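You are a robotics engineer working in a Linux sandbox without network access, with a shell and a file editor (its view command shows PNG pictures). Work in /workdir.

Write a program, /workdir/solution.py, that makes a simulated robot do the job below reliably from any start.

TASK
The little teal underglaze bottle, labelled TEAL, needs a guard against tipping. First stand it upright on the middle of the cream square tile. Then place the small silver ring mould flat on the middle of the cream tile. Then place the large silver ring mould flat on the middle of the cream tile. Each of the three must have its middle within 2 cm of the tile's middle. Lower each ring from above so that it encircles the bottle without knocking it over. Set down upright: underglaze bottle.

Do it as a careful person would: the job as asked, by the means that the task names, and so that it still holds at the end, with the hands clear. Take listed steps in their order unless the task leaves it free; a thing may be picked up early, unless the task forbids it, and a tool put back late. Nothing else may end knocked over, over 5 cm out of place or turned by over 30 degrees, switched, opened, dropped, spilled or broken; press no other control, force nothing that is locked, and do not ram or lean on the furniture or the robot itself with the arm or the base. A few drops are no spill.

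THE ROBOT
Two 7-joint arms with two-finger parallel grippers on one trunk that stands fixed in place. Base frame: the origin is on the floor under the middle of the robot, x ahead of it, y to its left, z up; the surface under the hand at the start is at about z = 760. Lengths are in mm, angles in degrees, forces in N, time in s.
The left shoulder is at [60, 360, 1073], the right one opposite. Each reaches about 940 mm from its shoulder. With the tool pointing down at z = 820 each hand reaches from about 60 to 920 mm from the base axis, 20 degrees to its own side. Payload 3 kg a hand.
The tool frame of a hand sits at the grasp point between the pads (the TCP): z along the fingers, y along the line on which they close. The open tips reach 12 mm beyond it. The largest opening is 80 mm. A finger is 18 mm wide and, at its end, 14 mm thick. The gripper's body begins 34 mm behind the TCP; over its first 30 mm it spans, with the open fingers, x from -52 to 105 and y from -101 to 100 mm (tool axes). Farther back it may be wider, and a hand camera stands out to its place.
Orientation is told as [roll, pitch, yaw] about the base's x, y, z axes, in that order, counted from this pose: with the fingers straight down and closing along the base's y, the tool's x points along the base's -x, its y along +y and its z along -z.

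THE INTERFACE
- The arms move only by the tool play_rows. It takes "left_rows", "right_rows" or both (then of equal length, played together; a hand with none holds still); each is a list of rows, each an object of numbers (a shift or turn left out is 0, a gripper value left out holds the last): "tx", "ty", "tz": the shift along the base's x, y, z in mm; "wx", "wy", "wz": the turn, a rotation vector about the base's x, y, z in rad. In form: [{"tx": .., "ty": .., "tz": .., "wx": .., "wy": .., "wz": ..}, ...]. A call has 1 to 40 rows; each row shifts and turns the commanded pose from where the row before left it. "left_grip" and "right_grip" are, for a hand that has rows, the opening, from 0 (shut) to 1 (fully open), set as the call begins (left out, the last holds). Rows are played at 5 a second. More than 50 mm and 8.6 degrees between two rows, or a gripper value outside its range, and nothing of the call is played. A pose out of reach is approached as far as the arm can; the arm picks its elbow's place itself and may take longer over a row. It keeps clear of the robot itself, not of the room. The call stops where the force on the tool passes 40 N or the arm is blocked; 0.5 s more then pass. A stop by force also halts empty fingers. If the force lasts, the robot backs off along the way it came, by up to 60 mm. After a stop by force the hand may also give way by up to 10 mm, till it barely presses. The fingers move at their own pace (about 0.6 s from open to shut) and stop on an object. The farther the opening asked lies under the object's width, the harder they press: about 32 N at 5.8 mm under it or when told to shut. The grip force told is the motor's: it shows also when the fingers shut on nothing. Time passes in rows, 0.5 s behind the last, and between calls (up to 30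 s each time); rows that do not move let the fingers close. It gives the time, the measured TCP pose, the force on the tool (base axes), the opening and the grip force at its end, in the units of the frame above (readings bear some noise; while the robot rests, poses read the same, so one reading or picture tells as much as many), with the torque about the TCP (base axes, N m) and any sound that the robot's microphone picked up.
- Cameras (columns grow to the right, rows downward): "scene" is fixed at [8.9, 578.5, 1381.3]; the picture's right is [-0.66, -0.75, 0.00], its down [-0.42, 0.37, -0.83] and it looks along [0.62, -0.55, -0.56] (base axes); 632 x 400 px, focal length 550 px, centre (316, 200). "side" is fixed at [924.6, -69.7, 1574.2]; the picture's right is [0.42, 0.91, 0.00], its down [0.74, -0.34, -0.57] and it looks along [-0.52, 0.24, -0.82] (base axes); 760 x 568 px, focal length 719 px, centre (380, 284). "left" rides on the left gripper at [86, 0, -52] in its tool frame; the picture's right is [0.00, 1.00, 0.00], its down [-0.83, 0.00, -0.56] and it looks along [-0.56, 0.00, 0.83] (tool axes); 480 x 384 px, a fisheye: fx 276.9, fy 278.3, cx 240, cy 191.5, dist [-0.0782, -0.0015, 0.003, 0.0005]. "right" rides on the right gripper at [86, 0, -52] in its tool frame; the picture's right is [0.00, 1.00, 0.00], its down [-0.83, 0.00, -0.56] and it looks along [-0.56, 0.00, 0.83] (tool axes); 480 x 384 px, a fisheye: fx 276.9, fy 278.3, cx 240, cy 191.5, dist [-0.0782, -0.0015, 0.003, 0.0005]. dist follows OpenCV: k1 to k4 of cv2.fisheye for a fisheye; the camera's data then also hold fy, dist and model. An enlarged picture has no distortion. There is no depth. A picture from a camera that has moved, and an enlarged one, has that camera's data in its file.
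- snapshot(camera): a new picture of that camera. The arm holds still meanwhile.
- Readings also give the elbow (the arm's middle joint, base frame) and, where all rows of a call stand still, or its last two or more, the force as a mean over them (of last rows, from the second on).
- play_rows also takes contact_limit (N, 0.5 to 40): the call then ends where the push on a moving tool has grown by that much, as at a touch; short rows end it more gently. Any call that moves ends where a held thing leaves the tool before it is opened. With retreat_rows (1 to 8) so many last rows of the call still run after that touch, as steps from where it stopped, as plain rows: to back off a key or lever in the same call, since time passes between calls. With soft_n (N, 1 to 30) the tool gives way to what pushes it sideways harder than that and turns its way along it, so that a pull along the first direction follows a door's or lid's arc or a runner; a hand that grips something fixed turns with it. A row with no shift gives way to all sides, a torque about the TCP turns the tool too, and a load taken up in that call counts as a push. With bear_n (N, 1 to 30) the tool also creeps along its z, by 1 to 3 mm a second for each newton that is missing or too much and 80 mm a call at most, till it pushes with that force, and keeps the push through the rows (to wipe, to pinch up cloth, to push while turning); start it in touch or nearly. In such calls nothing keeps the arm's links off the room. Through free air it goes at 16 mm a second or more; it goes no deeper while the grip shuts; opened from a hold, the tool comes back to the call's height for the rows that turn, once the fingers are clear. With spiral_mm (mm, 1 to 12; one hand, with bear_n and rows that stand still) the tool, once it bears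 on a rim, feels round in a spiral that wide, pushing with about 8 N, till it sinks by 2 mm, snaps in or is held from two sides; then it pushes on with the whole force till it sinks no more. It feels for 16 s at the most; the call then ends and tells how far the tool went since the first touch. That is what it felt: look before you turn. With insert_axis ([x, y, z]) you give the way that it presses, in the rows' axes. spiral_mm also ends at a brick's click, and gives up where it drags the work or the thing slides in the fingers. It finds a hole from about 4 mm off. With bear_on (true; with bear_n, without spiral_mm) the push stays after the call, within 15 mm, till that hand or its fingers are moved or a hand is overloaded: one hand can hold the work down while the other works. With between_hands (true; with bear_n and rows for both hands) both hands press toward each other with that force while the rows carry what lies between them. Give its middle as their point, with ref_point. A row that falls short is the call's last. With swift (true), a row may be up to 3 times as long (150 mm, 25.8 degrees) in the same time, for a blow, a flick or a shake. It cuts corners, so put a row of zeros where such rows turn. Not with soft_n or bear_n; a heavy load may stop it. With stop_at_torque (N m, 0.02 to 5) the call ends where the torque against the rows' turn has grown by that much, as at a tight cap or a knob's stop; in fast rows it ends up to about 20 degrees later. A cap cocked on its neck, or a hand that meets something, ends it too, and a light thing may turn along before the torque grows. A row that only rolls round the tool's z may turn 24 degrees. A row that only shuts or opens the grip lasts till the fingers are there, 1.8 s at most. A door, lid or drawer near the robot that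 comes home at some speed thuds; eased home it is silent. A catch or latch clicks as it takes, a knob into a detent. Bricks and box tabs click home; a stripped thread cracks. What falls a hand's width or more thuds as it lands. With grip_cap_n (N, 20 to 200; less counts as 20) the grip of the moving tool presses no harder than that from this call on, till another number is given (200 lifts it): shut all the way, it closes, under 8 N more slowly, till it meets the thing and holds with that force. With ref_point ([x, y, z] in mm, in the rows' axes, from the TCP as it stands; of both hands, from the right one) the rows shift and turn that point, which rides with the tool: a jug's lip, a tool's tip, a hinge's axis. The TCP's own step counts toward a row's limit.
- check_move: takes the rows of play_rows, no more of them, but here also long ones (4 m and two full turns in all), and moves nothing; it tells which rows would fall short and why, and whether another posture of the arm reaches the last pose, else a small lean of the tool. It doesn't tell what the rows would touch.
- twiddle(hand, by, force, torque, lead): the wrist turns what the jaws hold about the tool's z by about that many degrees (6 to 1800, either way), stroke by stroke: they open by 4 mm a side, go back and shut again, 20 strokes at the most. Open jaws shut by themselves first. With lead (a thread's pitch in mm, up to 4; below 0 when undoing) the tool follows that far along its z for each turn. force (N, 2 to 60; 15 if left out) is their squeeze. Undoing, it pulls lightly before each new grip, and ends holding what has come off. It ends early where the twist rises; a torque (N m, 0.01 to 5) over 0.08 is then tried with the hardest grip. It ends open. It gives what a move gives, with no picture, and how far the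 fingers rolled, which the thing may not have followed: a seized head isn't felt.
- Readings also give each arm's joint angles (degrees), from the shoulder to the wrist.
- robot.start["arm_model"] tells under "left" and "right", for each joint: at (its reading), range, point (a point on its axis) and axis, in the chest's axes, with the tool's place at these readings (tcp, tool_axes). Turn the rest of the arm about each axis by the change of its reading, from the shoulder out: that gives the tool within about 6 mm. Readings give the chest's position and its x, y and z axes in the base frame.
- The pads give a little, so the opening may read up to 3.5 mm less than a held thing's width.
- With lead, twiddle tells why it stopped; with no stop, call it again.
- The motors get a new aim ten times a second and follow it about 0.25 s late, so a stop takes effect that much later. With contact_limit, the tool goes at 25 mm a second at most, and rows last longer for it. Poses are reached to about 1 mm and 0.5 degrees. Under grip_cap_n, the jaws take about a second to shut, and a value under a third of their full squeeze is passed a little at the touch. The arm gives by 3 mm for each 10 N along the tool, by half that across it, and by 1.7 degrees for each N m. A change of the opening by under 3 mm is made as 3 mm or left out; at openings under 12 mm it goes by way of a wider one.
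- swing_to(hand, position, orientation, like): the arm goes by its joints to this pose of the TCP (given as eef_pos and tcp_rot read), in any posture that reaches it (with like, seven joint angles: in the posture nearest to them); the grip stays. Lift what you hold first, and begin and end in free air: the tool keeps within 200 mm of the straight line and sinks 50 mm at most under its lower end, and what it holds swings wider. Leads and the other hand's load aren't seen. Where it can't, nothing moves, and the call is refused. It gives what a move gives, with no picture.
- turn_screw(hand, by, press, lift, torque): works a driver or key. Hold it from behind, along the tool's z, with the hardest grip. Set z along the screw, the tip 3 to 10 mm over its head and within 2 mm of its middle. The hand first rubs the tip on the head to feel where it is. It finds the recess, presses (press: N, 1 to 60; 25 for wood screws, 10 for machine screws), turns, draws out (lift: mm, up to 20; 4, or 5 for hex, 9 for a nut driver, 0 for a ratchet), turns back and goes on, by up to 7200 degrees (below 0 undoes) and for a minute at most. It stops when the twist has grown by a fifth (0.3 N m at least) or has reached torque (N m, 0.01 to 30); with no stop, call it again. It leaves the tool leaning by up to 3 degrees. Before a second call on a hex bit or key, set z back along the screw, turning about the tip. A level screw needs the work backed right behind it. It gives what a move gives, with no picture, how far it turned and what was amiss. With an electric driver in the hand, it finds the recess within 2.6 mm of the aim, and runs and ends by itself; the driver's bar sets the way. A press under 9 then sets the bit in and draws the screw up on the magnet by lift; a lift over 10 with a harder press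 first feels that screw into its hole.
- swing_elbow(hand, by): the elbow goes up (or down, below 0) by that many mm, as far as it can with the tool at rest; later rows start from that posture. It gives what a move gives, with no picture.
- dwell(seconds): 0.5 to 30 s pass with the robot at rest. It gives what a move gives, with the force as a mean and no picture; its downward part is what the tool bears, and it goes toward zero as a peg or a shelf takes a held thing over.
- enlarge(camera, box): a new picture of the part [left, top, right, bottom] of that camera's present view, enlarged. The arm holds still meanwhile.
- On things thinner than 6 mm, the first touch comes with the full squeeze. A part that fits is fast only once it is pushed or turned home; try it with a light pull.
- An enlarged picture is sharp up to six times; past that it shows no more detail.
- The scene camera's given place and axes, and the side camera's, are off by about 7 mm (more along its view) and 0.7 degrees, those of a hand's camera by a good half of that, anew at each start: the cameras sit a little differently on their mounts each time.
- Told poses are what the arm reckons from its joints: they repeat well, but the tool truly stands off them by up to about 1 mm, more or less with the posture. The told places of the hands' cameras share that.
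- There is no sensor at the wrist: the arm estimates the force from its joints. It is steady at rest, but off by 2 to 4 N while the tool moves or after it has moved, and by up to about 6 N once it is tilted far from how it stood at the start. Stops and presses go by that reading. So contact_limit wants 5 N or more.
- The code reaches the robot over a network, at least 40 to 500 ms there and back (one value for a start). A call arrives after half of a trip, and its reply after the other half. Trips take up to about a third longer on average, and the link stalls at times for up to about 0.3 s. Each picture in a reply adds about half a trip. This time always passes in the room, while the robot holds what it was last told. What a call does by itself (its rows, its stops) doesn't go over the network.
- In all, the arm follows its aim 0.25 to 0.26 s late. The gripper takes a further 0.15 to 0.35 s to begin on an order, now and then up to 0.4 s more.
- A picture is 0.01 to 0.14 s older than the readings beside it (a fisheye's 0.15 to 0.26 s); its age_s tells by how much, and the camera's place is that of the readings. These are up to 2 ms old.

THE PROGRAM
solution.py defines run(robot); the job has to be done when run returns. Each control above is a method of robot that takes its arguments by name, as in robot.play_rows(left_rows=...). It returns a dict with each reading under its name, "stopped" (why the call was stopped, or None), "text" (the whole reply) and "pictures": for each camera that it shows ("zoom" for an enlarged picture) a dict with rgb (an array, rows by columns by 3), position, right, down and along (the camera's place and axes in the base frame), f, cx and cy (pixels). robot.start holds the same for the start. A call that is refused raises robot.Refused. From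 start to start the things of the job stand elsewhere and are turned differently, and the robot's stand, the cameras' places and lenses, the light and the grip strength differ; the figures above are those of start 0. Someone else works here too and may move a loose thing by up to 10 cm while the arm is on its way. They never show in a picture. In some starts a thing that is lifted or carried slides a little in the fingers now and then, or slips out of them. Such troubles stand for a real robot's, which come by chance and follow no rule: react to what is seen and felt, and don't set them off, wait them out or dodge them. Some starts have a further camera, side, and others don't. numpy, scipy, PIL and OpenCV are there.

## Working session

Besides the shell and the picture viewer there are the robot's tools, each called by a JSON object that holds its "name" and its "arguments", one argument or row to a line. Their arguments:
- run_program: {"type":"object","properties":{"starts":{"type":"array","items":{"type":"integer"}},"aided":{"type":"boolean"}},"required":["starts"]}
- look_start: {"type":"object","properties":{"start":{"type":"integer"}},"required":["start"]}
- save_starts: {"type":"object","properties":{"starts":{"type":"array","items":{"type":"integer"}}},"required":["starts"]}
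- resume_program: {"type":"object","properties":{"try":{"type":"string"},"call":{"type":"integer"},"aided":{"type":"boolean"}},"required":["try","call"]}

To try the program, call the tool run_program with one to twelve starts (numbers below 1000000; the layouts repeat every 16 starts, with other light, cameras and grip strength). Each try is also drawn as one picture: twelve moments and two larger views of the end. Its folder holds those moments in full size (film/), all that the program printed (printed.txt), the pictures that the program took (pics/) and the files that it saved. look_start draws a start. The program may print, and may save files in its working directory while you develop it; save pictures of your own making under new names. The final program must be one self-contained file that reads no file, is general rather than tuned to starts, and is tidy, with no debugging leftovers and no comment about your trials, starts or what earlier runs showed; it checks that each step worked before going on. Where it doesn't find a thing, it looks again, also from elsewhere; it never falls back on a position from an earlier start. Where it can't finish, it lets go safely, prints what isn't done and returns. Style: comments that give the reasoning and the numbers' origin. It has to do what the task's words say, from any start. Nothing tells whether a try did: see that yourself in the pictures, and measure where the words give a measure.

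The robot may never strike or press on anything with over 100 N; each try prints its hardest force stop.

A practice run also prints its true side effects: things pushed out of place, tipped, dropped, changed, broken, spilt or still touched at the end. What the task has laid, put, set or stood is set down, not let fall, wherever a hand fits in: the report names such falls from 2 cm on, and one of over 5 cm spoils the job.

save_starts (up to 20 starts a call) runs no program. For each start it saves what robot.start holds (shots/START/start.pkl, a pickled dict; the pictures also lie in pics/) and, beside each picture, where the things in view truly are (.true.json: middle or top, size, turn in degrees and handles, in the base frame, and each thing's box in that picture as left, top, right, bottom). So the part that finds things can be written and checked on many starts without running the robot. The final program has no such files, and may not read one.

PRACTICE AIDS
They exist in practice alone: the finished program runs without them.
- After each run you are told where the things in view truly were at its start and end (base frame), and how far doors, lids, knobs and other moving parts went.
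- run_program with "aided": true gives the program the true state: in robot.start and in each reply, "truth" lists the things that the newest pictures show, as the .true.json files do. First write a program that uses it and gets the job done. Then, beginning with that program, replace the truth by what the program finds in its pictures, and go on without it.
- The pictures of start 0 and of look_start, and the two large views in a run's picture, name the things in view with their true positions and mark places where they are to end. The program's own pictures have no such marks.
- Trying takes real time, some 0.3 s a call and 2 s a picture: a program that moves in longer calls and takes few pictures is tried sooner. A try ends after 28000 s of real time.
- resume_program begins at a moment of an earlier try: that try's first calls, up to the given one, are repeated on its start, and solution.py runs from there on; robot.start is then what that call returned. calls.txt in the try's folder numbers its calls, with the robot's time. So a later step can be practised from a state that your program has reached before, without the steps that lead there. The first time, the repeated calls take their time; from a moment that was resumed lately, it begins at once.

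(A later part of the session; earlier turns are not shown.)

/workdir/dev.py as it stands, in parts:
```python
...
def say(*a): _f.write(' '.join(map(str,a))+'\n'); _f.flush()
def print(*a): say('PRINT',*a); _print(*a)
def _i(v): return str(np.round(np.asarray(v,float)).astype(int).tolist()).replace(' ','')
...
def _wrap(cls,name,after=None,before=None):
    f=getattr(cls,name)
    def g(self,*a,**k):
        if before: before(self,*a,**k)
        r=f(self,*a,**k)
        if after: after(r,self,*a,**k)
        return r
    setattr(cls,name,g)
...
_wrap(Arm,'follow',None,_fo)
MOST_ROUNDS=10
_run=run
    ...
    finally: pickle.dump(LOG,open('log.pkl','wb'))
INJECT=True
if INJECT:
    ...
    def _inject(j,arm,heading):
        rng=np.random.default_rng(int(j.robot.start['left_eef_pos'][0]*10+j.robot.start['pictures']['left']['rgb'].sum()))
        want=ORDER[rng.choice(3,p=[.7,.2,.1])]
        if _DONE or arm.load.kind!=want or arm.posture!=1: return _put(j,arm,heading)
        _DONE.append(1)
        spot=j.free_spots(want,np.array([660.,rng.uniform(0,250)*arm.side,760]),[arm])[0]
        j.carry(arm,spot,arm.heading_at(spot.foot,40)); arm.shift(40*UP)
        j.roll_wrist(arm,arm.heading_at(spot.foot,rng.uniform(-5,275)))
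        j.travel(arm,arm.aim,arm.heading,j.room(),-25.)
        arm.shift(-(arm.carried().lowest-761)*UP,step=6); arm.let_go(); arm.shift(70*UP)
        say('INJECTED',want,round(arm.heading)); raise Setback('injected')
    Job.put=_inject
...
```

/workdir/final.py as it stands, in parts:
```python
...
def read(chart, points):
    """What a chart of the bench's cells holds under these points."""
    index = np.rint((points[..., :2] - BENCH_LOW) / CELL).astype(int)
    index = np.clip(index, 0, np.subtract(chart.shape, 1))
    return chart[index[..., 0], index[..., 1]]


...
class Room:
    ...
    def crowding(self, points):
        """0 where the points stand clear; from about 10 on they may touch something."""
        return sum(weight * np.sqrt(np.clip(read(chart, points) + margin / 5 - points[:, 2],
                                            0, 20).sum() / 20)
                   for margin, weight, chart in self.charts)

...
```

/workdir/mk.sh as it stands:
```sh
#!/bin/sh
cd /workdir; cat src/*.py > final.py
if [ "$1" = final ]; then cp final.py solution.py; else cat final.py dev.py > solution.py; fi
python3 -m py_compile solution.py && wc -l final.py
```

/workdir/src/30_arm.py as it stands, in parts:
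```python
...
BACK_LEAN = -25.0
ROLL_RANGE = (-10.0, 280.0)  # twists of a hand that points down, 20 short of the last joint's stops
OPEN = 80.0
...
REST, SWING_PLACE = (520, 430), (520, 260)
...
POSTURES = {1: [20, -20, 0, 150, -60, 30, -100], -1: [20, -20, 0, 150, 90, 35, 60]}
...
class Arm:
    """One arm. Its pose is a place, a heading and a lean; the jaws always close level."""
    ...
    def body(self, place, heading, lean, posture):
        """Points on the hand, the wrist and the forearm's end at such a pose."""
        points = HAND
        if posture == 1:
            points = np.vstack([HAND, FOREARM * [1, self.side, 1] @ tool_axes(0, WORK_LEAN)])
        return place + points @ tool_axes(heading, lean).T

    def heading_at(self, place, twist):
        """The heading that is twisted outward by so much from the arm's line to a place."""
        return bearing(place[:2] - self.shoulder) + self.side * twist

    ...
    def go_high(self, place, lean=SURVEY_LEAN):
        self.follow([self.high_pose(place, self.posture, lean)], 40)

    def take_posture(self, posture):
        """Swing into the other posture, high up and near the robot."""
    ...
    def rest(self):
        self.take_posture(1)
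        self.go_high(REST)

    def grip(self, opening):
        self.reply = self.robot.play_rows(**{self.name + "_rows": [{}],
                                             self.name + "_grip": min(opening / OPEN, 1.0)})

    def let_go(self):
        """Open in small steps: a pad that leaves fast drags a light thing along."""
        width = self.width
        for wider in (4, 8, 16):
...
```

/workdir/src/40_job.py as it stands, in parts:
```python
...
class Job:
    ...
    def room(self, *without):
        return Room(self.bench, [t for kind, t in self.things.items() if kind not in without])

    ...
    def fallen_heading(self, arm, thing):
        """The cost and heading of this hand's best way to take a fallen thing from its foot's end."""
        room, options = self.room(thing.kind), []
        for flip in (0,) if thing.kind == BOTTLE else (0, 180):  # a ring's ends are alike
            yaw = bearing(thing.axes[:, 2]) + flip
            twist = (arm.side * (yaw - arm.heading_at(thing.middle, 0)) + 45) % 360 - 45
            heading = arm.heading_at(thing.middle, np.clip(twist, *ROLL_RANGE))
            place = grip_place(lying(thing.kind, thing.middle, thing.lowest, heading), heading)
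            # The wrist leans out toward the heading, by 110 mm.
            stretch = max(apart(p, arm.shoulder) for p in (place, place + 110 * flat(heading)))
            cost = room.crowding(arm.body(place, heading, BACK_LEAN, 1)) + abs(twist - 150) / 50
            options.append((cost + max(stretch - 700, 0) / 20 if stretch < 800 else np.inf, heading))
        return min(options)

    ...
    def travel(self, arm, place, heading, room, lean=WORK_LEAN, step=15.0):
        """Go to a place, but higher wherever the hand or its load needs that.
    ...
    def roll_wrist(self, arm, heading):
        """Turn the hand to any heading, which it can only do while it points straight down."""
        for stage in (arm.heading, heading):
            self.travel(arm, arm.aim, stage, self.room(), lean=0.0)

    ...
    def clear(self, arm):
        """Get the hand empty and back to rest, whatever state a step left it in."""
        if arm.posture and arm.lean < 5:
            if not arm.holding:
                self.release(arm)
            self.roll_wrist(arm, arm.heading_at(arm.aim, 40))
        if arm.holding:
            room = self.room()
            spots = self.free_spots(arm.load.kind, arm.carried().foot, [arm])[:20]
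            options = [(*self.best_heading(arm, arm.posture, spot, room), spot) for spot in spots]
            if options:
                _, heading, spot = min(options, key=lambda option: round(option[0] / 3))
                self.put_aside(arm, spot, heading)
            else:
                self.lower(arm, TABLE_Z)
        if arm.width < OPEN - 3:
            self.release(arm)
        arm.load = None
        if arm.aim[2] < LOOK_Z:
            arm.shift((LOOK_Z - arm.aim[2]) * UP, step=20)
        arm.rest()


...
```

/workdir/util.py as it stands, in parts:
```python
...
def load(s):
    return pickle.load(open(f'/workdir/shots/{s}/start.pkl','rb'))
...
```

```bash
cd /workdir && ls runs/018_start67/pics | head -8; ls runs/018_start67/film; cat runs/018_start67/printed.txt; python3 - <<'E'
import numpy as np
from PIL import Image
import glob
f=glob.glob('runs/018_start67/pics/000_left.png')
print(f)
E
```

```text
000_left.json
000_left.png
000_right.json
000_right.png
000_scene.json
000_scene.png
000_side.json
000_side.png
00_0s.png
01_23s.png
02_45s.png
03_83s.png
04_103s.png
05_137s.png
06_163s.png
07_212s.png
08_249s.png
09_318s.png
10_375s.png
11_443s.png
Looking again: the left arm stopped: out of reach.
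Looking again: the left arm stopped: out of reach.
Done: the bottle stands on the tile inside both rings.
['runs/018_start67/pics/000_left.png']
```

```bash
cd /workdir && python3 - <<'E'
import numpy as np,json
from PIL import Image
im=np.array(Image.open('runs/018_start67/pics/000_left.png').convert('RGB'))
j=json.load(open('runs/018_start67/pics/000_left.json')); print(j)
x=j['position'][0]+86
for xx in np.round(np.arange(x-0.3,x+0.31,0.1),1):
    rng=np.random.default_rng(int(xx*10+im.sum()))
    print(xx,rng.choice(3,p=[.7,.2,.1]),rng.uniform(0,250),rng.uniform(-5,275))
E
```

```text
{'position': [400.9, 162.6, 1076.7], 'right': [0.0029, 1.0, 0.0], 'down': [0.8275, -0.0024, 0.5614], 'along': [0.5614, -0.0016, -0.8275], 'f': 276.9, 'cx': 240.0, 'cy': 191.5, 'fy': 278.3, 'dist': [-0.0782, -0.0015, 0.003, 0.0005], 'model': 'fisheye', 'age_s': 0.205}
486.6 1 101.7548535818971 257.4505502837518
486.7 0 94.31651152319853 91.96623642629433
486.8 0 9.837545012548855 4.970119454947053
486.9 0 228.84029674644265 143.4030856295253
487.0 1 79.69477889619714 228.78543758132986
487.1 0 128.1675593977664 77.45148111802789
487.2 0 183.6059687347619 55.955193430258305
```

View /workdir/runs/018_start67/film/04_103s.png

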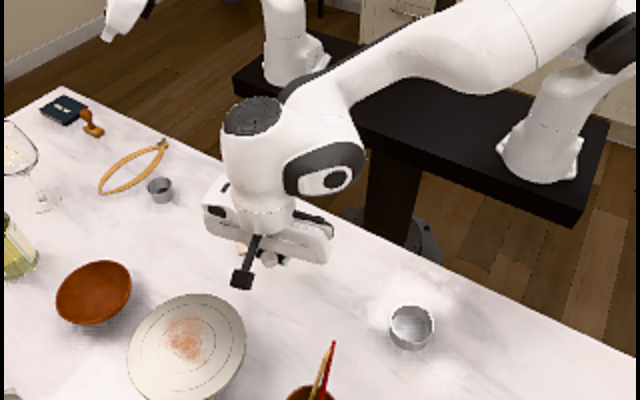

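```bash
cd /workdir && python3 - <<'E'
p='src/30_arm.py'; s=open(p).read()
s=s.replace("ROLL_RANGE = (-10.0, 280.0)  # twists of a hand that points down, 20 short of the last joint's stops",
"ROLL_RANGE = (10.0, 270.0)  # twists of a hand that points down, well within the last joint's range")
s=s.replace("""        self.take_posture(1)
        self.go_high(REST)
""","""        self.take_posture(1)
        self.go_high(REST)
        # The arm picks its elbow's place itself, and may have drifted out of the posture.
        if np.abs(np.subtract(self.reply[self.name + "_joint angles"], POSTURES[1])).max() > 35:
            self.posture = None
            self.take_posture(1)

    def raise_elbow(self):
        self.reply = self.robot.swing_elbow(hand=self.name, by=300)
""")
open(p,'w').write(s)
p='src/40_job.py'; s=open(p).read()
s=s.replace("""            twist = (arm.side * (yaw - arm.heading_at(thing.middle, 0)) + 45) % 360 - 45
            heading = arm.heading_at(thing.middle, np.clip(twist, *ROLL_RANGE))
""","""            wanted = (arm.side * (yaw - arm.heading_at(thing.middle, 0)) + 40) % 360 - 40
            twist = np.clip(wanted, *ROLL_RANGE)
            heading = arm.heading_at(thing.middle, twist)
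""")
s=s.replace("""            cost = room.crowding(arm.body(place, heading, BACK_LEAN, 1)) + abs(twist - 150) / 50
""","""            cost = (room.crowding(arm.body(place, heading, BACK_LEAN, 1))
                    + abs(twist - 150) / 50 + abs(twist - wanted) / 5)
""")
s=s.replace("""            self.roll_wrist(arm, arm.heading_at(arm.aim, 40))
        if arm.holding:
""","""            self.roll_wrist(arm, arm.heading_at(arm.aim, 40))
            self.travel(arm, arm.aim, arm.heading, self.room())
            arm.raise_elbow()
        if arm.holding:
""")
open(p,'w').write(s)
p='dev.py'; s=open(p).read()
s=s.replace("rng.uniform(-5,275)","rng.uniform(10,270)")
s=s.replace("MOST_ROUNDS=10","""_f0=Arm.follow
def _f1(a,*x,**k):
    try: return _f0(a,*x,**k)
    except Setback as e:
        if 'reach' in str(e): say('   REACH',_i(x[0][-1]),a.reply['text'][:700].replace('\\n',' | '))
        raise
Arm.follow=_f1
_J=lambda a:_i(a.reply[a.name+'_joint angles'])+_i(a.reply[a.name+'_elbow'])
_wrap(Arm,'raise_elbow',lambda r,a:say('   elbow ->',_J(a),a.reply['text'][:150].replace('\\n',' | ')),lambda a:say('   elbow',_J(a)))
MOST_ROUNDS=10""")
s=s.replace("say('INJECTED',want,round(arm.heading));","say('INJECTED',want,round(arm.heading),_J(arm));")
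open(p,'w').write(s)
E
./mk.sh
```

```text
1434 final.py
```

{"name": "run_program", "arguments": {
  "starts": [65,69,70,71,73,75],
  "aided": true
}}

```text
start 65: the program ran to its end; ended at 530 s after 235 calls; force stops 0; side effects: none; picture: runs/019_start65/film.png
truly, at the start (base frame, mm): underglaze bottle middle [650.0, 70.0, 798.0], turned 180.0 degrees; bisque tile face top [555.0, 107.0, 769.0], turned -88.0 degrees; small ring mould middle [632.0, -188.0, 776.0], turned -87.0 degrees; bisque tile middle [555.0, 107.0, 764.0], turned -84.0 degrees; large ring mould middle [720.0, 231.0, 776.0], turned 154.0 degrees; calliper leg middle [629.0, -397.0, 766.0], turned to 0.0 degrees (shut 0.0, open 60.0); calliper wing nut middle [555.0, -420.0, 774.0], turned to 0.0 degrees (shut 0.0, open 180.0); bottle cap middle [650.0, 70.0, 829.0], turned 180.0 degrees; wooden callipers middle [643.0, -438.0, 769.0], turned 180.0 degrees; unfired clay bowl middle [920.0, -200.0, 787.0], turned 180.0 degrees; wine glass middle [820.0, -510.0, 857.0], turned 180.0 degrees; lid middle [950.0, -410.0, 1047.0], turned -100.0 degrees; banding wheel top middle [910.0, 10.0, 817.0], turned to 0.0 degrees (shut 0.0, open 360.0); glaze jar lid middle [880.0, 370.0, 844.0], turned -90.0 degrees; white wine bottle middle [950.0, -410.0, 908.0], turned -100.0 degrees; rubber stamp middle [610.0, -600.0, 795.0], turned -90.0 degrees
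truly, at the end (base frame, mm): underglaze bottle middle [555.0, 107.0, 807.0], turned 179.0 degrees; bisque tile face top [555.0, 107.0, 769.0], turned -88.0 degrees; small ring mould middle [555.0, 107.0, 785.0], turned -61.0 degrees; bisque tile middle [555.0, 107.0, 764.0], turned -84.0 degrees; large ring mould middle [555.0, 108.0, 785.0], turned 132.0 degrees; calliper wing nut middle [555.0, -420.0, 774.0], turned to 0.0 degrees (shut 0.0, open 180.0); calliper leg middle [629.0, -397.0, 766.0], turned to 0.0 degrees (shut 0.0, open 60.0); wooden callipers middle [643.0, -438.0, 769.0], turned 180.0 degrees; rubber stamp middle [610.0, -600.0, 795.0], turned -90.0 degrees; wine glass middle [820.0, -510.0, 857.0], turned 180.0 degrees; bottle cap middle [555.0, 107.0, 838.0], turned 179.0 degrees; lid middle [950.0, -410.0, 1047.0], turned -100.0 degrees; glaze jar lid middle [880.0, 370.0, 844.0], turned -90.0 degrees; ink pad lid middle [595.0, -730.0, 777.0], turned to -0.0 degrees (shut 0.0, open 150.0); ink pad middle [600.0, -730.0, 767.0], turned 180.0 degrees
truly, parts that move: calliper leg turns from 0 (shut) to 60 (open) degrees: 0 at the start, 0 to 0 on the way, 0 at the end; calliper wing nut turns from 0 (shut) to 180 (open) degrees: 0 at the start, 0 to 0 on the way, 0 at the end; banding wheel top turns from 0 (shut) to 360 (open) degrees: 0 at the start, 0 to 0 on the way, 0 at the end; ink pad lid turns from 0 (shut) to 150 (open) degrees: -0 at the start, -0 to -0 on the way, -0 at the end
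Looking again: injected.
Done: the bottle stands on the tile inside both rings.

start 69: the program ran to its end; ended at 517 s after 237 calls; force stops 0; side effects: none; picture: runs/019_start69/film.png
truly, at the start (base frame, mm): underglaze bottle middle [650.0, 120.0, 798.0], turned 180.0 degrees; bisque tile face top [611.0, -146.0, 769.0], turned 54.0 degrees; small ring mould middle [776.0, -129.0, 776.0], turned 22.0 degrees; bisque tile middle [611.0, -146.0, 764.0], turned 58.0 degrees; large ring mould middle [765.0, 102.0, 776.0], turned -103.0 degrees; calliper leg middle [629.0, -347.0, 766.0], turned to 0.0 degrees (shut 0.0, open 60.0); calliper wing nut middle [555.0, -370.0, 774.0], turned to 0.0 degrees (shut 0.0, open 180.0); bottle cap middle [650.0, 120.0, 829.0], turned 180.0 degrees; wooden callipers middle [643.0, -388.0, 769.0], turned -180.0 degrees; wine glass middle [820.0, -460.0, 857.0], turned -180.0 degrees; rubber stamp middle [610.0, -550.0, 795.0], turned -90.0 degrees; stirring stick middle [879.0, 270.0, 853.0], turned -177.0 degrees; lid middle [950.0, -360.0, 1047.0], turned -100.0 degrees; unfired clay bowl middle [920.0, -150.0, 787.0], turned -180.0 degrees; glaze brush middle [871.0, 280.0, 854.0], turned -174.0 degrees; white wine bottle middle [950.0, -360.0, 908.0], turned -100.0 degrees
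truly, at the end (base frame, mm): underglaze bottle middle [610.0, -147.0, 807.0], turned 161.0 degrees; bisque tile face top [611.0, -146.0, 769.0], turned 54.0 degrees; small ring mould middle [611.0, -147.0, 785.0], turned -38.0 degrees; bisque tile middle [611.0, -146.0, 764.0], turned 58.0 degrees; large ring mould middle [610.0, -148.0, 785.0], turned -126.0 degrees; calliper wing nut middle [555.0, -370.0, 774.0], turned to 0.0 degrees (shut 0.0, open 180.0); rubber stamp middle [610.0, -550.0, 795.0], turned -90.0 degrees; wooden callipers middle [643.0, -388.0, 769.0], turned -180.0 degrees; calliper leg middle [629.0, -347.0, 766.0], turned to 0.0 degrees (shut 0.0, open 60.0); wine glass middle [820.0, -460.0, 857.0], turned -180.0 degrees; bottle cap middle [610.0, -147.0, 838.0], turned 161.0 degrees; ink pad lid middle [595.0, -680.0, 777.0], turned to -0.0 degrees (shut 0.0, open 150.0); ink pad middle [600.0, -680.0, 767.0], turned -180.0 degrees; glaze jar lid middle [880.0, 420.0, 844.0], turned -90.0 degrees; lid middle [950.0, -360.0, 1047.0], turned -100.0 degrees
truly, parts that move: calliper leg turns from 0 (shut) to 60 (open) degrees: 0 at the start, 0 to 0 on the way, 0 at the end; calliper wing nut turns from 0 (shut) to 180 (open) degrees: 0 at the start, 0 to 0 on the way, 0 at the end; ink pad lid turns from 0 (shut) to 150 (open) degrees: -0 at the start, -0 to -0 on the way, -0 at the end; banding wheel top turns from 0 (shut) to 360 (open) degrees: 0 at the start, 0 to 0 on the way, 0 at the end
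Looking again: injected.
Done: the bottle stands on the tile inside both rings.

start 70: the program ran to its end; ended at 493 s after 235 calls; force stops 0; side effects: none; picture: runs/019_start70/film.png
truly, at the start (base frame, mm): underglaze bottle middle [650.0, 20.0, 798.0], turned 180.0 degrees; bisque tile face top [646.0, -116.0, 769.0], turned -52.0 degrees; small ring mould middle [556.0, -389.0, 776.0], turned 57.0 degrees; bisque tile middle [646.0, -116.0, 764.0], turned -48.0 degrees; large ring mould middle [564.0, 108.0, 776.0], turned -27.0 degrees; calliper wing nut middle [555.0, -470.0, 774.0], turned to 0.0 degrees (shut 0.0, open 180.0); calliper leg middle [629.0, -447.0, 766.0], turned to 0.0 degrees (shut 0.0, open 60.0); unfired clay tile middle [650.0, 800.0, 765.0], turned 180.0 degrees; wooden callipers middle [643.0, -488.0, 769.0], turned 180.0 degrees; bottle cap middle [650.0, 20.0, 829.0], turned 180.0 degrees
truly, at the end (base frame, mm): underglaze bottle middle [648.0, -114.0, 807.0], turned 161.0 degrees; bisque tile face top [646.0, -116.0, 769.0], turned -52.0 degrees; small ring mould middle [648.0, -114.0, 785.0], turned 84.0 degrees; bisque tile middle [646.0, -116.0, 764.0], turned -48.0 degrees; large ring mould middle [648.0, -114.0, 785.0], turned -47.0 degrees; calliper wing nut middle [555.0, -470.0, 774.0], turned to 0.0 degrees (shut 0.0, open 180.0); calliper leg middle [629.0, -447.0, 766.0], turned to 0.0 degrees (shut 0.0, open 60.0); wooden callipers middle [643.0, -488.0, 769.0], turned 180.0 degrees; rubber stamp middle [610.0, -650.0, 795.0], turned -90.0 degrees; wine glass middle [820.0, -560.0, 857.0], turned 180.0 degrees; bottle cap middle [648.0, -114.0, 838.0], turned 161.0 degrees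; lid middle [950.0, -460.0, 1047.0], turned -100.0 degrees; glaze jar lid middle [880.0, 320.0, 844.0], turned -90.0 degrees
truly, parts that move: calliper wing nut turns from 0 (shut) to 180 (open) degrees: 0 at the start, 0 to 0 on the way, 0 at the end; calliper leg turns from 0 (shut) to 60 (open) degrees: 0 at the start, 0 to 0 on the way, 0 at the end; banding wheel top turns from 0 (shut) to 360 (open) degrees: 0 at the start, 0 to 0 on the way, 0 at the end; ink pad lid turns from 0 (shut) to 150 (open) degrees: -0 at the start, -0 to -0 on the way, -0 at the end
Looking again: injected.
Done: the bottle stands on the tile inside both rings.

start 71: the program ran to its end; ended at 712 s after 306 calls; force stops 0; side effects: none; picture: runs/019_start71/film.png
truly, at the start (base frame, mm): underglaze bottle middle [650.0, 20.0, 798.0], turned 180.0 degrees; bisque tile face top [579.0, -256.0, 769.0], turned -13.0 degrees; small ring mould middle [795.0, -178.0, 776.0], turned -130.0 degrees; bisque tile middle [579.0, -256.0, 764.0], turned -9.0 degrees; large ring mould middle [747.0, 104.0, 776.0], turned -91.0 degrees; bottle cap middle [650.0, 20.0, 829.0], turned 180.0 degrees; stirring stick middle [879.0, 170.0, 853.0], turned -177.0 degrees; calliper wing nut middle [555.0, -470.0, 774.0], turned to 0.0 degrees (shut 0.0, open 180.0); glaze brush middle [871.0, 180.0, 854.0], turned -174.0 degrees; calliper leg middle [629.0, -447.0, 766.0], turned to 0.0 degrees (shut 0.0, open 60.0); glaze jar lid middle [880.0, 320.0, 844.0], turned -90.0 degrees; brush beaker middle [900.0, 180.0, 808.0], turned 180.0 degrees; wooden callipers middle [643.0, -488.0, 769.0], turned 180.0 degrees; glaze jar middle [880.0, 320.0, 804.0], turned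 -90.0 degrees; banding wheel top middle [910.0, -40.0, 817.0], turned to 0.0 degrees (shut 0.0, open 360.0); banding wheel middle [910.0, -40.0, 781.0], turned 180.0 degrees
truly, at the end (base frame, mm): underglaze bottle middle [576.0, -254.0, 807.0], turned 166.0 degrees; bisque tile face top [579.0, -256.0, 769.0], turned -13.0 degrees; small ring mould middle [576.0, -254.0, 785.0], turned -127.0 degrees; bisque tile middle [579.0, -256.0, 764.0], turned -9.0 degrees; large ring mould middle [575.0, -254.0, 785.0], turned -113.0 degrees; bottle cap middle [576.0, -254.0, 838.0], turned 166.0 degrees; calliper wing nut middle [555.0, -470.0, 774.0], turned to 0.0 degrees (shut 0.0, open 180.0); calliper leg middle [629.0, -447.0, 766.0], turned to 0.0 degrees (shut 0.0, open 60.0); wooden callipers middle [643.0, -488.0, 769.0], turned 180.0 degrees; rubber stamp middle [610.0, -650.0, 795.0], turned -90.0 degrees; wine glass middle [820.0, -560.0, 857.0], turned 180.0 degrees; lid middle [950.0, -460.0, 1047.0], turned -100.0 degrees; glaze jar lid middle [880.0, 320.0, 844.0], turned -90.0 degrees
truly, parts that move: calliper wing nut turns from 0 (shut) to 180 (open) degrees: 0 at the start, 0 to 0 on the way, 0 at the end; calliper leg turns from 0 (shut) to 60 (open) degrees: 0 at the start, 0 to 0 on the way, 0 at the end; banding wheel top turns from 0 (shut) to 360 (open) degrees: 0 at the start, 0 to 0 on the way, 0 at the end
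Looking again: injected.
Looking again: the teal bottle left the hand.
Looking again: the left arm stopped: stopped in row 26 (left hand): the held thing left the tool; the commanded pose is now the measured one.
Done: the bottle stands on the tile inside both rings.

start 73: the program ran to its end; ended at 469 s after 239 calls; force stops 0; side effects: none; picture: runs/019_start73/film.png
truly, at the start (base frame, mm): underglaze bottle middle [700.0, 120.0, 798.0], turned 180.0 degrees; bisque tile face top [687.0, -72.0, 769.0], turned 178.0 degrees; small ring mould middle [809.0, -171.0, 776.0], turned -178.0 degrees; bisque tile middle [687.0, -72.0, 764.0], turned -178.0 degrees; large ring mould middle [666.0, 202.0, 776.0], turned 131.0 degrees; bottle cap middle [700.0, 120.0, 829.0], turned 180.0 degrees; calliper wing nut middle [605.0, -370.0, 774.0], turned to 0.0 degrees (shut 0.0, open 180.0); calliper leg middle [679.0, -347.0, 766.0], turned to 0.0 degrees (shut 0.0, open 60.0); wooden callipers middle [693.0, -388.0, 769.0], turned 180.0 degrees; rubber stamp middle [660.0, -550.0, 795.0], turned -90.0 degrees; stirring stick middle [929.0, 270.0, 853.0], turned -177.0 degrees
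truly, at the end (base frame, mm): underglaze bottle middle [687.0, -73.0, 807.0], turned 109.0 degrees; bisque tile face top [687.0, -72.0, 769.0], turned 178.0 degrees; small ring mould middle [687.0, -72.0, 785.0], turned -173.0 degrees; bisque tile middle [687.0, -72.0, 764.0], turned -178.0 degrees; large ring mould middle [687.0, -73.0, 785.0], turned 111.0 degrees; calliper wing nut middle [605.0, -370.0, 774.0], turned to 0.0 degrees (shut 0.0, open 180.0); rubber stamp middle [660.0, -550.0, 795.0], turned -90.0 degrees; wooden callipers middle [693.0, -388.0, 769.0], turned 180.0 degrees; calliper leg middle [679.0, -347.0, 766.0], turned to 0.0 degrees (shut 0.0, open 60.0); wine glass middle [870.0, -460.0, 857.0], turned 180.0 degrees; ink pad lid middle [645.0, -680.0, 777.0], turned to -0.0 degrees (shut 0.0, open 150.0); ink pad middle [650.0, -680.0, 767.0], turned 180.0 degrees
truly, parts that move: calliper wing nut turns from 0 (shut) to 180 (open) degrees: 0 at the start, 0 to 0 on the way, 0 at the end; calliper leg turns from 0 (shut) to 60 (open) degrees: 0 at the start, 0 to 0 on the way, 0 at the end; ink pad lid turns from 0 (shut) to 150 (open) degrees: -0 at the start, -0 to -0 on the way, -0 at the end; banding wheel top turns from 0 (shut) to 360 (open) degrees: 0 at the start, 0 to 0 on the way, 0 at the end
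Looking again: injected.
Done: the bottle stands on the tile inside both rings.

start 75: the program ran to its end; ended at 494 s after 236 calls; force stops 0; side effects: none; picture: runs/019_start75/film.png
truly, at the start (base frame, mm): underglaze bottle middle [600.0, 70.0, 798.0], turned 180.0 degrees; bisque tile face top [506.0, -151.0, 769.0], turned -7.0 degrees; small ring mould middle [706.0, -185.0, 776.0], turned -163.0 degrees; bisque tile middle [506.0, -151.0, 764.0], turned -3.0 degrees; large ring mould middle [715.0, 41.0, 776.0], turned -129.0 degrees; bottle cap middle [600.0, 70.0, 829.0], turned 180.0 degrees; calliper leg middle [579.0, -397.0, 766.0], turned to 0.0 degrees (shut 0.0, open 60.0); calliper wing nut middle [505.0, -420.0, 774.0], turned to 0.0 degrees (shut 0.0, open 180.0); wooden callipers middle [593.0, -438.0, 769.0], turned 180.0 degrees; stirring stick middle [829.0, 220.0, 853.0], turned -177.0 degrees; glaze brush middle [821.0, 230.0, 854.0], turned -174.0 degrees; wine glass middle [770.0, -510.0, 857.0], turned 180.0 degrees; lid middle [900.0, -410.0, 1047.0], turned -100.0 degrees; brush beaker middle [850.0, 230.0, 808.0], turned 180.0 degrees; banding wheel top middle [860.0, 10.0, 817.0], turned to 0.0 degrees (shut 0.0, open 360.0); white wine bottle middle [900.0, -410.0, 908.0], turned -100.0 degrees
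truly, at the end (base frame, mm): underglaze bottle middle [506.0, -150.0, 807.0], turned 157.0 degrees; bisque tile face top [506.0, -151.0, 769.0], turned -7.0 degrees; small ring mould middle [506.0, -150.0, 785.0], turned -153.0 degrees; bisque tile middle [506.0, -151.0, 764.0], turned -3.0 degrees; large ring mould middle [507.0, -150.0, 785.0], turned -152.0 degrees; calliper wing nut middle [505.0, -420.0, 774.0], turned to 0.0 degrees (shut 0.0, open 180.0); calliper leg middle [579.0, -397.0, 766.0], turned to 0.0 degrees (shut 0.0, open 60.0); wooden callipers middle [593.0, -438.0, 769.0], turned 180.0 degrees; wine glass middle [770.0, -510.0, 857.0], turned 180.0 degrees; rubber stamp middle [560.0, -600.0, 795.0], turned -90.0 degrees; bottle cap middle [506.0, -150.0, 838.0], turned 157.0 degrees; lid middle [900.0, -410.0, 1047.0], turned -100.0 degrees; glaze jar lid middle [830.0, 370.0, 844.0], turned -90.0 degrees; glaze jar middle [830.0, 370.0, 804.0], turned -90.0 degrees; ink pad lid middle [545.0, -730.0, 777.0], turned to -0.0 degrees (shut 0.0, open 150.0); white wine bottle middle [900.0, -410.0, 908.0], turned -100.0 degrees
truly, parts that move: calliper leg turns from 0 (shut) to 60 (open) degrees: 0 at the start, 0 to 0 on the way, 0 at the end; calliper wing nut turns from 0 (shut) to 180 (open) degrees: 0 at the start, 0 to 0 on the way, 0 at the end; banding wheel top turns from 0 (shut) to 360 (open) degrees: 0 at the start, 0 to 0 on the way, 0 at the end; ink pad lid turns from 0 (shut) to 150 (open) degrees: -0 at the start, -0 to -0 on the way, -0 at the end
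Looking again: injected.
Done: the bottle stands on the tile inside both rings.
```

```bash
cd /workdir && for s in 69 70 73 75; do echo "== $s"; grep -A13 -E "INJECTED" runs/019_start$s/full.txt | cut -c1-190; done; echo == 71;  sed -n 3,62p runs/019_start71/full.txt | cut -c1-190
```

```text
== 69
INJECTED small ring 13 [10,64,39,56,-24,92,-151][359,-257,1154]
PRINT Looking again: injected.
   elbow [23,28,16,113,-102,41,-52][253,-254,1314]
   elbow -> [23,28,16,113,-102,41,-52][253,-254,1314] clock: 209.2 | left_eef_pos: [520.7, 429.0, 1080.2] | left_tcp_rot: [-0.3, 40.0, -136.7] | left_ft_force: [-0.9, -0.7, -3.5] | left_ft_t
241s c119 #37 survey t[611,-146,760]d[0,0,0] 0.62/1.0 | b[611,-147,769]d[1,0,0] 0.61/0.8 | l[766,103,760]d[1,1,0] 0.56/1.0 | s[621,18,786]t90y12d[1,2,1]T90 0.59/0.7 open ['s', 'l']
stand_up small ring [[1.4, 191.6], [1.0, -168.4]]
   #38 look_closely s[620,17,786]t90y12d[0,1,1]T90 0.57/0.9
   #38 hold s[652,23,786]t90y-168d[0,1,1]T90 0.00/0.0 in [1,-1,-27] w 48.4 F [1,1,0]
   #39 hold s[651,25,804]t90y-168d[-1,2,1]T90 0.52/0.8 in [1,-2,-27] w 48.4 F [-1,0,-1]
   elbow [24,40,16,108,-111,44,-43][292,-231,1264]
   elbow -> [24,40,16,108,-111,44,-43][292,-232,1264] clock: 299.1 | left_eef_pos: [520.8, 429.2, 1080.1] | left_tcp_rot: [0.3, 39.9, -136.2] | left_ft_force: [0.4, 0.6, -3.5] | left_ft_torq
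   stop: row 5 (right hand): touch; the commanded pose now lies on the row's li
   lowered gap 0.7 s[629,30,763]t4d[-2,-1,1]T176 0.00/0.0
346s c161 #47 survey t[611,-146,760]d[0,0,0] 0.62/1.0 | b[611,-147,769]d[1,0,0] 0.61/0.8 | l[766,104,760]d[1,2,0] 0.57/1.0 | s[633,33,760]d[0,2,0] 0.53/1.0 open ['s', 'l']
== 70
INJECTED teal bottle 126 [-3,40,29,108,-13,15,-25][320,333,1268]
PRINT Looking again: injected.
   elbow [18,34,15,105,-100,40,-56][283,266,1292]
   elbow -> [18,34,15,105,-100,40,-56][283,266,1292] clock: 126.7 | left_eef_pos: [695.2, 37.0, 904.6] | left_tcp_rot: [0.4, 54.9, -166.6] | left_ft_force: [-0.5, 0.7, -0.9] | left_ft_torque
158s c81 #24 survey t[650,-116,760]d[4,0,0] 0.63/1.0 | b[711,16,778]t90y127d[1,0,0]T91 0.50/0.6 | l[567,109,760]d[3,1,0] 0.54/1.0 | s[558,-390,760]d[2,-1,0] 0.57/1.0 open ['b', 's', 'l']
stand_up teal bottle [[8.3, 126.5], [13.1, -233.5]]
   #25 look_closely b[709,13,778]t90y126d[0,-2,0]T91 0.62/0.7
   #25 hold b[709,13,778]t90y126d[1,-1,0]T91 0.00/0.0 in [-3,0,-45] w 33.3 F [0,0,-2]
   #26 hold b[709,14,796]t90y126d[1,0,1]T91 0.65/0.0 in [-4,-1,-44] w 33.3 F [0,1,-2]
   elbow [27,40,4,105,-106,38,-44][295,234,1262]
   elbow -> [27,40,4,105,-106,38,-43][295,234,1262] clock: 215.3 | left_eef_pos: [682.8, 49.9, 825.6] | left_tcp_rot: [0.3, 55.1, -166.4] | left_ft_force: [-1.4, 0.8, -1.8] | left_ft_torque:
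   stop: row 5 (left hand): touch; the commanded pose now lies on the row's lin
   lowered gap -0.0 b[688,49,761]t4d[0,-2,0]T5 0.00/0.0
260s c121 #34 survey t[651,-115,760]d[5,1,0] 0.63/1.0 | b[692,52,760]d[4,0,0] 0.45/0.7 | l[567,109,760]d[3,1,0] 0.56/1.0 | s[558,-390,760]d[2,-1,0] 0.57/1.0 open ['b', 's', 'l']
== 73
INJECTED teal bottle 54 [-12,49,40,92,-6,54,-103][344,367,1235]
PRINT Looking again: injected.
   elbow [19,28,14,114,-102,40,-51][259,271,1316]
   elbow -> [19,28,14,114,-102,40,-51][260,271,1316] clock: 117.1 | left_eef_pos: [657.5, 55.7, 906.4] | left_tcp_rot: [-0.2, 55.0, -167.3] | left_ft_force: [-0.3, -1.4, -1.2] | left_ft_torq
147s c81 #24 survey t[688,-72,760]d[1,0,0] 0.59/1.0 | b[638,34,778]t90y55d[-1,1,0]T91 0.53/0.8 | l[666,196,760]d[0,-6,0] 0.57/1.0 | s[811,-173,760]d[2,-2,0] 0.69/1.0 open ['b', 's', 'l']
stand_up teal bottle [[5.4, 55.2], [inf, 25.4]]
   #25 look_closely b[638,36,778]t90y53d[1,1,0]T91 0.48/0.7
   #25 hold b[638,36,778]t90y53d[0,2,0]T91 0.00/0.0 in [-2,1,-46] w 33.3 F [-1,1,0]
   #26 hold b[638,34,793]t90y53d[-1,1,-2]T91 0.62/0.9 in [0,0,-47] w 33.3 F [-1,1,-1]
   elbow [35,37,-6,110,-105,34,-40][273,221,1278]
   elbow -> [35,37,-6,110,-105,34,-40][273,221,1278] clock: 191.5 | left_eef_pos: [666.3, 71.4, 831.1] | left_tcp_rot: [-0.2, 55.0, -165.9] | left_ft_force: [0.4, -1.3, -1.4] | left_ft_torqu
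   lowered gap -1.6 b[669,69,760]t4d[0,2,-1]T4 0.00/0.0
234s c121 #34 survey t[688,-72,760]d[1,0,0] 0.64/1.0 | b[669,66,760]d[1,0,0] 0.47/0.7 | l[666,199,760]d[0,-3,0] 0.59/1.0 | s[811,-173,760]d[2,-2,0] 0.67/1.0 open ['b', 's', 'l']
move teal bottle right 1 -5 -15 cost 0.0 None
== 75
INJECTED teal bottle 119 [-24,34,38,122,-1,15,-54][292,409,1298]
PRINT Looking again: injected.
   elbow [5,24,18,120,-105,41,-48][259,318,1328]
   elbow -> [5,24,18,120,-105,41,-48][259,318,1328] clock: 129.1 | left_eef_pos: [674.2, 175.6, 904.8] | left_tcp_rot: [0.1, 54.7, -156.5] | left_ft_force: [3.0, -0.2, -2.9] | left_ft_torque
159s c81 #24 survey t[505,-150,760]d[-1,1,0] 0.66/1.0 | b[687,152,778]t90y120d[-1,1,0]T91 0.53/0.7 | l[711,41,760]d[-4,0,0] 0.51/1.0 | s[704,-184,760]d[-2,1,0] 0.60/1.0 open ['b', 's', 'l']
stand_up teal bottle [[0.3, 119.7], [inf, -228.0]]
   #25 look_closely b[687,150,778]t90y119d[-1,0,0]T91 0.57/0.7
   #25 hold b[687,150,778]t90y119d[-1,-1,0]T91 0.00/0.0 in [-3,1,-45] w 33.4 F [1,0,-2]
   #26 hold b[685,151,779]t77y118d[-1,-1,-7]T91 0.70/0.0 in [13,2,-47] w 33.4 F [2,0,-3]
   #27 hold b[685,151,795]t77y118d[-1,-1,-7]T91 0.67/0.0 in [14,2,-47] w 33.4 F [1,-1,-3]
   elbow [20,32,1,118,-111,39,-35][282,280,1299]
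   elbow -> [20,32,1,118,-111,39,-35][282,280,1299] clock: 212.2 | left_eef_pos: [665.4, 190.1, 830.2] | left_tcp_rot: [0.1, 55.1, -155.8] | left_ft_force: [2.1, 1.0, -3.0] | left_ft_torque:
   stop: row 5 (left hand): touch; the commanded pose now lies on the row's lin
   lowered gap 0.0 b[670,191,760]t1d[7,3,-2]T14 0.00/0.0
== 71
61s c36 #13 survey t[578,-254,760]d[-1,2,0] 0.61/1.0 | b[652,22,760]d[2,2,0] 0.50/0.6 | l[747,103,760]d[0,-1,0] 0.56/1.0 | s[797,-177,760]d[2,1,0] 0.66/1.0 open ['b', 's', 'l']
move teal bottle right 1 -7 -28 cost 0.0 None
   #14 look_closely b[651,19,760]d[1,-1,0] 0.57/0.9
   #15 pick b[651,20,760]d[1,0,0] 0.73/1.0
   #15 hold b[651,20,760]d[1,0,0] 0.73/1.0 in [5,0,-45] w 34.2 F [0,-1,3]
   #16 hold b[651,19,777]d[1,0,0] 0.73/0.0 in [5,0,-46] w 34.2 F [0,-1,0]
   carry [19,19,19,19,19,19,19,19,19,19,19,19,19,19,19,19,19] max 19 bow 0
INJECTED teal bottle -179 [33,29,-13,121,-19,7,40][259,-254,1309]
PRINT Looking again: injected.
   elbow [24,26,0,115,-100,36,-49][253,-272,1321]
   elbow -> [24,26,0,115,-100,36,-49][253,-272,1321] clock: 145.8 | left_eef_pos: [520.3, 429.6, 1080.1] | left_tcp_rot: [0.0, 40.1, -136.3] | left_ft_force: [-0.7, -1.2, 2.8] | left_ft_torq
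179s c83 #24 survey t[578,-256,760]d[-1,0,0] 0.62/1.0 | b[705,-125,778]t90y-180d[-2,1,0]T90 0.52/0.7 | l[749,106,760]d[2,2,0] 0.56/1.0 | s[796,-176,760]d[1,2,0] 0.66/1.0 open ['b', 's', 'l']
stand_up teal bottle [[4.9, 180.3], [1.0, -179.7]]
   #25 look_closely b[706,-126,778]t90y-180d[-1,0,0]T90 0.60/0.7
   #25 hold b[706,-126,778]t90y-180d[-1,0,0]T91 0.00/0.0 in [-1,0,-46] w 33.3 F [1,-1,2]
   #26 hold b[707,-123,748]t65y-180d[5,1,-13]T90 0.57/0.0 in [48,-2,-55] w 24.6 F [1,-1,7]
   stop: row 1 (right hand): the held thing left the tool; the commanded pose i
PRINT Looking again: the teal bottle left the hand.
   elbow [26,32,-1,113,-106,36,-41][274,-256,1297]
   elbow -> [26,32,-1,113,-106,36,-41][274,-257,1297] clock: 245.9 | left_eef_pos: [520.1, 429.7, 1080.1] | left_tcp_rot: [0.2, 40.2, -136.4] | left_ft_force: [-0.9, -1.0, 2.9] | left_ft_tor
281s c120 #34 survey t[578,-255,760]d[-1,1,0] 0.61/1.0 | b[705,-125,778]t90y180d[-1,2,0]T91 0.55/0.7 | l[747,103,760]d[0,-1,0] 0.56/1.0 | s[797,-177,760]d[2,1,0] 0.69/1.0 open ['b', 's', 'l'
stand_up teal bottle [[4.9, 179.5], [1.0, -180.5]]
   #35 look_closely b[705,-126,778]t90y179d[-1,0,0]T91 0.59/0.7
   #35 hold b[705,-126,778]t90y179d[-1,0,0]T91 0.00/0.0 in [-2,0,-45] w 33.3 F [0,-1,2]
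   #36 hold b[707,-125,795]t90y179d[1,1,0]T91 0.65/1.0 in [-3,-2,-47] w 33.3 F [1,-2,0]
   elbow [22,34,4,115,-110,40,-38][284,-262,1290]
   elbow -> [22,34,4,115,-110,40,-38][284,-262,1290] clock: 340.3 | left_eef_pos: [520.3, 429.7, 1080.6] | left_tcp_rot: [0.0, 40.0, -136.6] | left_ft_force: [-0.9, -0.3, 2.5] | left_ft_torq
   stop: row 5 (right hand): touch; the commanded pose now lies on the row's li
   lowered gap -1.1 b[668,-128,760]t4d[-1,0,0]T2 0.00/0.0
388s c162 #44 survey t[578,-254,760]d[-1,2,0] 0.62/1.0 | b[670,-127,760]d[0,2,0] 0.51/0.6 | l[749,104,760]d[2,0,0] 0.55/1.0 | s[797,-176,760]d[2,2,0] 0.66/1.0 open ['b', 's', 'l']
move teal bottle right 1 -19 -28 cost 0.0 None
   #45 look_closely b[671,-129,760]d[1,0,0] 0.57/0.9
   #46 pick b[671,-129,760]d[1,0,0] 0.75/1.0
   #46 hold b[671,-129,760]d[1,1,0] 0.75/1.0 in [5,1,-45] w 33.3 F [1,-2,2]
   #47 hold b[670,-130,777]d[0,0,-1] 0.77/0.0 in [5,0,-45] w 33.3 F [1,-1,2]
   carry [18,18,18,18,18,18,27,27,27,27,27,27,27,27,27,27,27] max 27 bow 30
   #48 hold b[579,-255,785]d[1,-1,-1]T2 0.78/0.0 in [6,0,-48] w 33.3 F [0,-1,1]
   #48 aim_at_goal t[579,-255,760]d[0,1,0] 0.69/1.0
   stop: row 4 (right hand): touch; the commanded pose now lies on the row's li
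   lowered gap -0.3 b[579,-255,769]d[2,0,0]T2 0.00/0.0
   #49 look_closely t[578,-256,760]d[-1,0,0] 0.67/1.0
   #49 look_closely b[577,-254,769]d[1,0,0] 0.59/0.9
466s c200 #57 survey t[578,-256,760]d[-1,0,0] 0.67/1.0 | b[577,-254,769]d[1,0,0] 0.59/0.9 | l[749,104,760]d[2,0,0] 0.57/1.0 | s[797,-176,760]d[2,2,0] 0.67/1.0 open ['s', 'l']
move small ring right 1 -31 -28 cost 0.7 None
   #58 look_closely s[795,-178,760]d[0,0,0] 0.77/1.0
   #59 pick s[795,-178,760]d[0,0,0] 0.80/1.0
   #59 hold s[795,-178,760]d[0,0,0] 0.80/1.0 in [4,0,-27] w 48.6 F [1,-1,3]
   #60 hold s[795,-178,779]d[0,0,1] 0.70/1.0 in [4,0,-26] w 48.6 F [0,-1,2]
   carry [18,18,18,18,18,18,18,18,76,76,76,76,76,93,93,106,106,106,106,106,106] max 106 bow -60
   #61 hold s[577,-255,866]d[0,0,0] 0.76/1.0 in [4,0,-26] w 48.6 F [1,-2,1]
   #61 aim_at_goal b[576,-254,769]d[0,0,0] 0.77/0.0
   stop: row 20 (right hand): touch; the commanded pose now lies on the row's l
   lowered gap 0.4 s[577,-254,770]d[0,0,1] 0.00/0.0
   #62 look_closely t[579,-256,760]d[0,0,0] 0.65/1.0
   #62 look_closely b[576,-254,769]d[0,0,0] 0.62/1.0
   #62 look_closely s[576,-254,769]d[0,0,0] 0.70/0.5
550s c238 #70 survey t[579,-256,760]d[0,0,0] 0.65/1.0 | b[576,-254,769]d[0,0,0] 0.62/1.0 | l[746,104,760]d[-1,0,0] 0.56/1.0 | s[576,-254,769]d[0,0,0] 0.70/0.5 open ['l']
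move large ring left 1 20 -10 cost 1.0 None
   #71 look_closely l[747,105,760]d[0,1,0] 0.82/1.0
   #72 pick l[747,104,760]d[0,0,0] 0.80/1.0
```

```bash
cd /workdir && grep -A13 -E "INJECTED" runs/019_start65/full.txt | cut -c1-150; sed -n 63,90p runs/019_start71/full.txt | cut -c1-190; grep -c swing_to runs/019_start*/calls.txt
```

```text
INJECTED large ring 223 [44,42,-15,90,-20,44,89][272,188,1252]
PRINT Looking again: injected.
   elbow [27,34,3,102,-92,36,-60][275,246,1291]
   elbow -> [27,34,3,102,-92,36,-60][275,246,1291] clock: 304.0 | left_eef_pos: [716.0, 39.4, 921.7] | left_tcp_rot: [-0.5, 54.9, -166.3] | left_ft_fo
335s c158 #50 survey t[556,108,760]d[1,1,0] 0.65/1.0 | b[555,108,769]d[0,1,0] 0.66/0.9 | l[698,21,796]t90y40d[0,1,1]T90 0.50/0.8 | s[555,108,769]d[0,1
stand_up large ring [[3.2, 220.2], [2.8, -139.8]]
   #51 look_closely l[698,21,796]t90y42d[0,1,1]T90 0.53/0.8
   #51 hold l[722,42,796]t90y-138d[0,1,1]T90 0.00/0.0 in [1,-1,-27] w 68.2 F [0,-1,2]
   #52 hold l[723,42,813]t90y-138d[1,0,0]T90 0.71/1.0 in [1,0,-28] w 68.2 F [0,0,1]
   elbow [37,37,-3,97,-90,32,-61][268,-211,1276]
   elbow -> [37,37,-3,97,-90,32,-61][268,-211,1275] clock: 402.5 | left_eef_pos: [519.9, 430.9, 1080.9] | left_tcp_rot: [-0.1, 40.0, -136.2] | left_ft
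   lowered gap -1.5 l[710,-10,761]t4d[-1,0,-1]T4 0.00/0.0
450s c198 #60 survey t[556,108,760]d[1,1,0] 0.65/1.0 | b[555,108,769]d[0,1,0] 0.66/0.9 | l[713,-8,760]d[1,3,0] 0.53/1.0 | s[555,108,769]d[0,1,0] 0.70/
move large ring right 1 -12 3 cost 0.0 None
   #72 hold l[747,104,760]d[0,1,0] 0.80/1.0 in [4,1,-28] w 67.8 F [0,-1,4]
   #73 hold l[746,103,778]d[0,0,0] 0.69/1.0 in [4,0,-28] w 67.8 F [0,-1,1]
   carry [19,19,19,19,19,19,19,19,67,76,76,107,107,107] max 107 bow 0
   stop: row 26 (left hand): the held thing left the tool; the commanded pose i
PRINT Looking again: the left arm stopped: stopped in row 26 (left hand): the held thing left the tool; the commanded pose is now the measured one.
622s c269 #81 survey t[579,-256,760]d[0,0,0] 0.65/1.0 | b[576,-254,769]d[0,0,0] 0.62/1.0 | l[654,-87,760]d[0,2,0] 0.54/0.9 | s[576,-254,769]d[0,0,0] 0.70/0.5 open ['l']
move large ring right 1 -15 -28 cost 0.0 None
   #82 look_closely l[654,-89,760]d[0,0,0] 0.81/1.0
   #83 pick l[654,-89,760]d[0,0,0] 0.81/1.0
   #83 hold l[654,-89,760]d[0,1,0] 0.81/1.0 in [5,0,-26] w 68.8 F [0,-1,1]
   #84 hold l[654,-89,778]d[0,0,0] 0.73/1.0 in [5,0,-26] w 68.8 F [1,-2,2]
   carry [18,17,17,76,76,76,76,76,76,76,76,76,79,105,105,105,105,105,105,105] max 105 bow 60
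   #85 hold l[576,-254,866]d[0,1,0] 0.75/1.0 in [5,0,-26] w 68.8 F [1,-2,1]
   #85 aim_at_goal b[576,-254,769]d[0,0,0] 0.90/0.0
   #85 aim_at_goal s[576,-254,769]d[0,0,0] 0.73/0.0
   stop: row 20 (right hand): touch; the commanded pose now lies on the row's l
   lowered gap 0.0 l[576,-254,769]d[0,1,0] 0.00/0.0
   #86 look_closely t[579,-256,760]d[0,0,0] 0.62/0.7
   #86 look_closely b[577,-254,769]d[1,0,0] 0.61/1.0
   #86 look_closely s[576,-254,769]d[0,0,0] 0.80/0.3
   #86 look_closely l[576,-254,769]d[1,0,0] 0.76/0.4
711s c306 #94 survey t[579,-256,760]d[0,0,0] 0.62/0.7 | b[577,-254,769]d[1,0,0] 0.61/1.0 | l[576,-254,769]d[1,0,0] 0.76/0.4 | s[576,-254,769]d[0,0,0] 0.80/0.3 open []
PRINT Done: the bottle stands on the tile inside both rings.
runs/019_start65/calls.txt:2
runs/019_start69/calls.txt:2
runs/019_start70/calls.txt:2
runs/019_start71/calls.txt:2
runs/019_start73/calls.txt:4
runs/019_start75/calls.txt:2
```

```bash
cd /workdir && grep "^move" runs/019_start73/full.txt; python3 - <<'E'
p='src/30_arm.py'; s=open(p).read()
s=s.replace("""
    def raise_elbow(self):
        self.reply = self.robot.swing_elbow(hand=self.name, by=300)
""","")
open(p,'w').write(s)
p='src/40_job.py'; s=open(p).read()
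s=s.replace("""            arm.raise_elbow()
""","")
open(p,'w').write(s)
p='dev.py'; s=open(p).read()
s='\n'.join(l for l in s.split('\n') if 'raise_elbow' not in l)
s=s.replace("INJECT=True","INJECT=False")
open(p,'w').write(s)
E
./mk.sh; awk 'length>100{print FILENAME": "FNR": "length}' src/*.py; python3 -m pyflakes final.py 2>&1 | head
```

```text
move teal bottle left 1 64 5 cost 3.7 None
move teal bottle right 1 -5 -15 cost 0.0 None
move small ring right -1 44 50 cost 2.5 None
move large ring left 1 25 5 cost 0.2 None
1430 final.py
src/10_vision.py: 436: 101
src/10_vision.py: 475: 103
src/10_vision.py: 506: 102
src/30_arm.py: 151: 101
src/40_job.py: 104: 104
src/40_job.py: 233: 102
src/40_job.py: 245: 101
src/40_job.py: 301: 105
python3.13: No module named pyflakes
```

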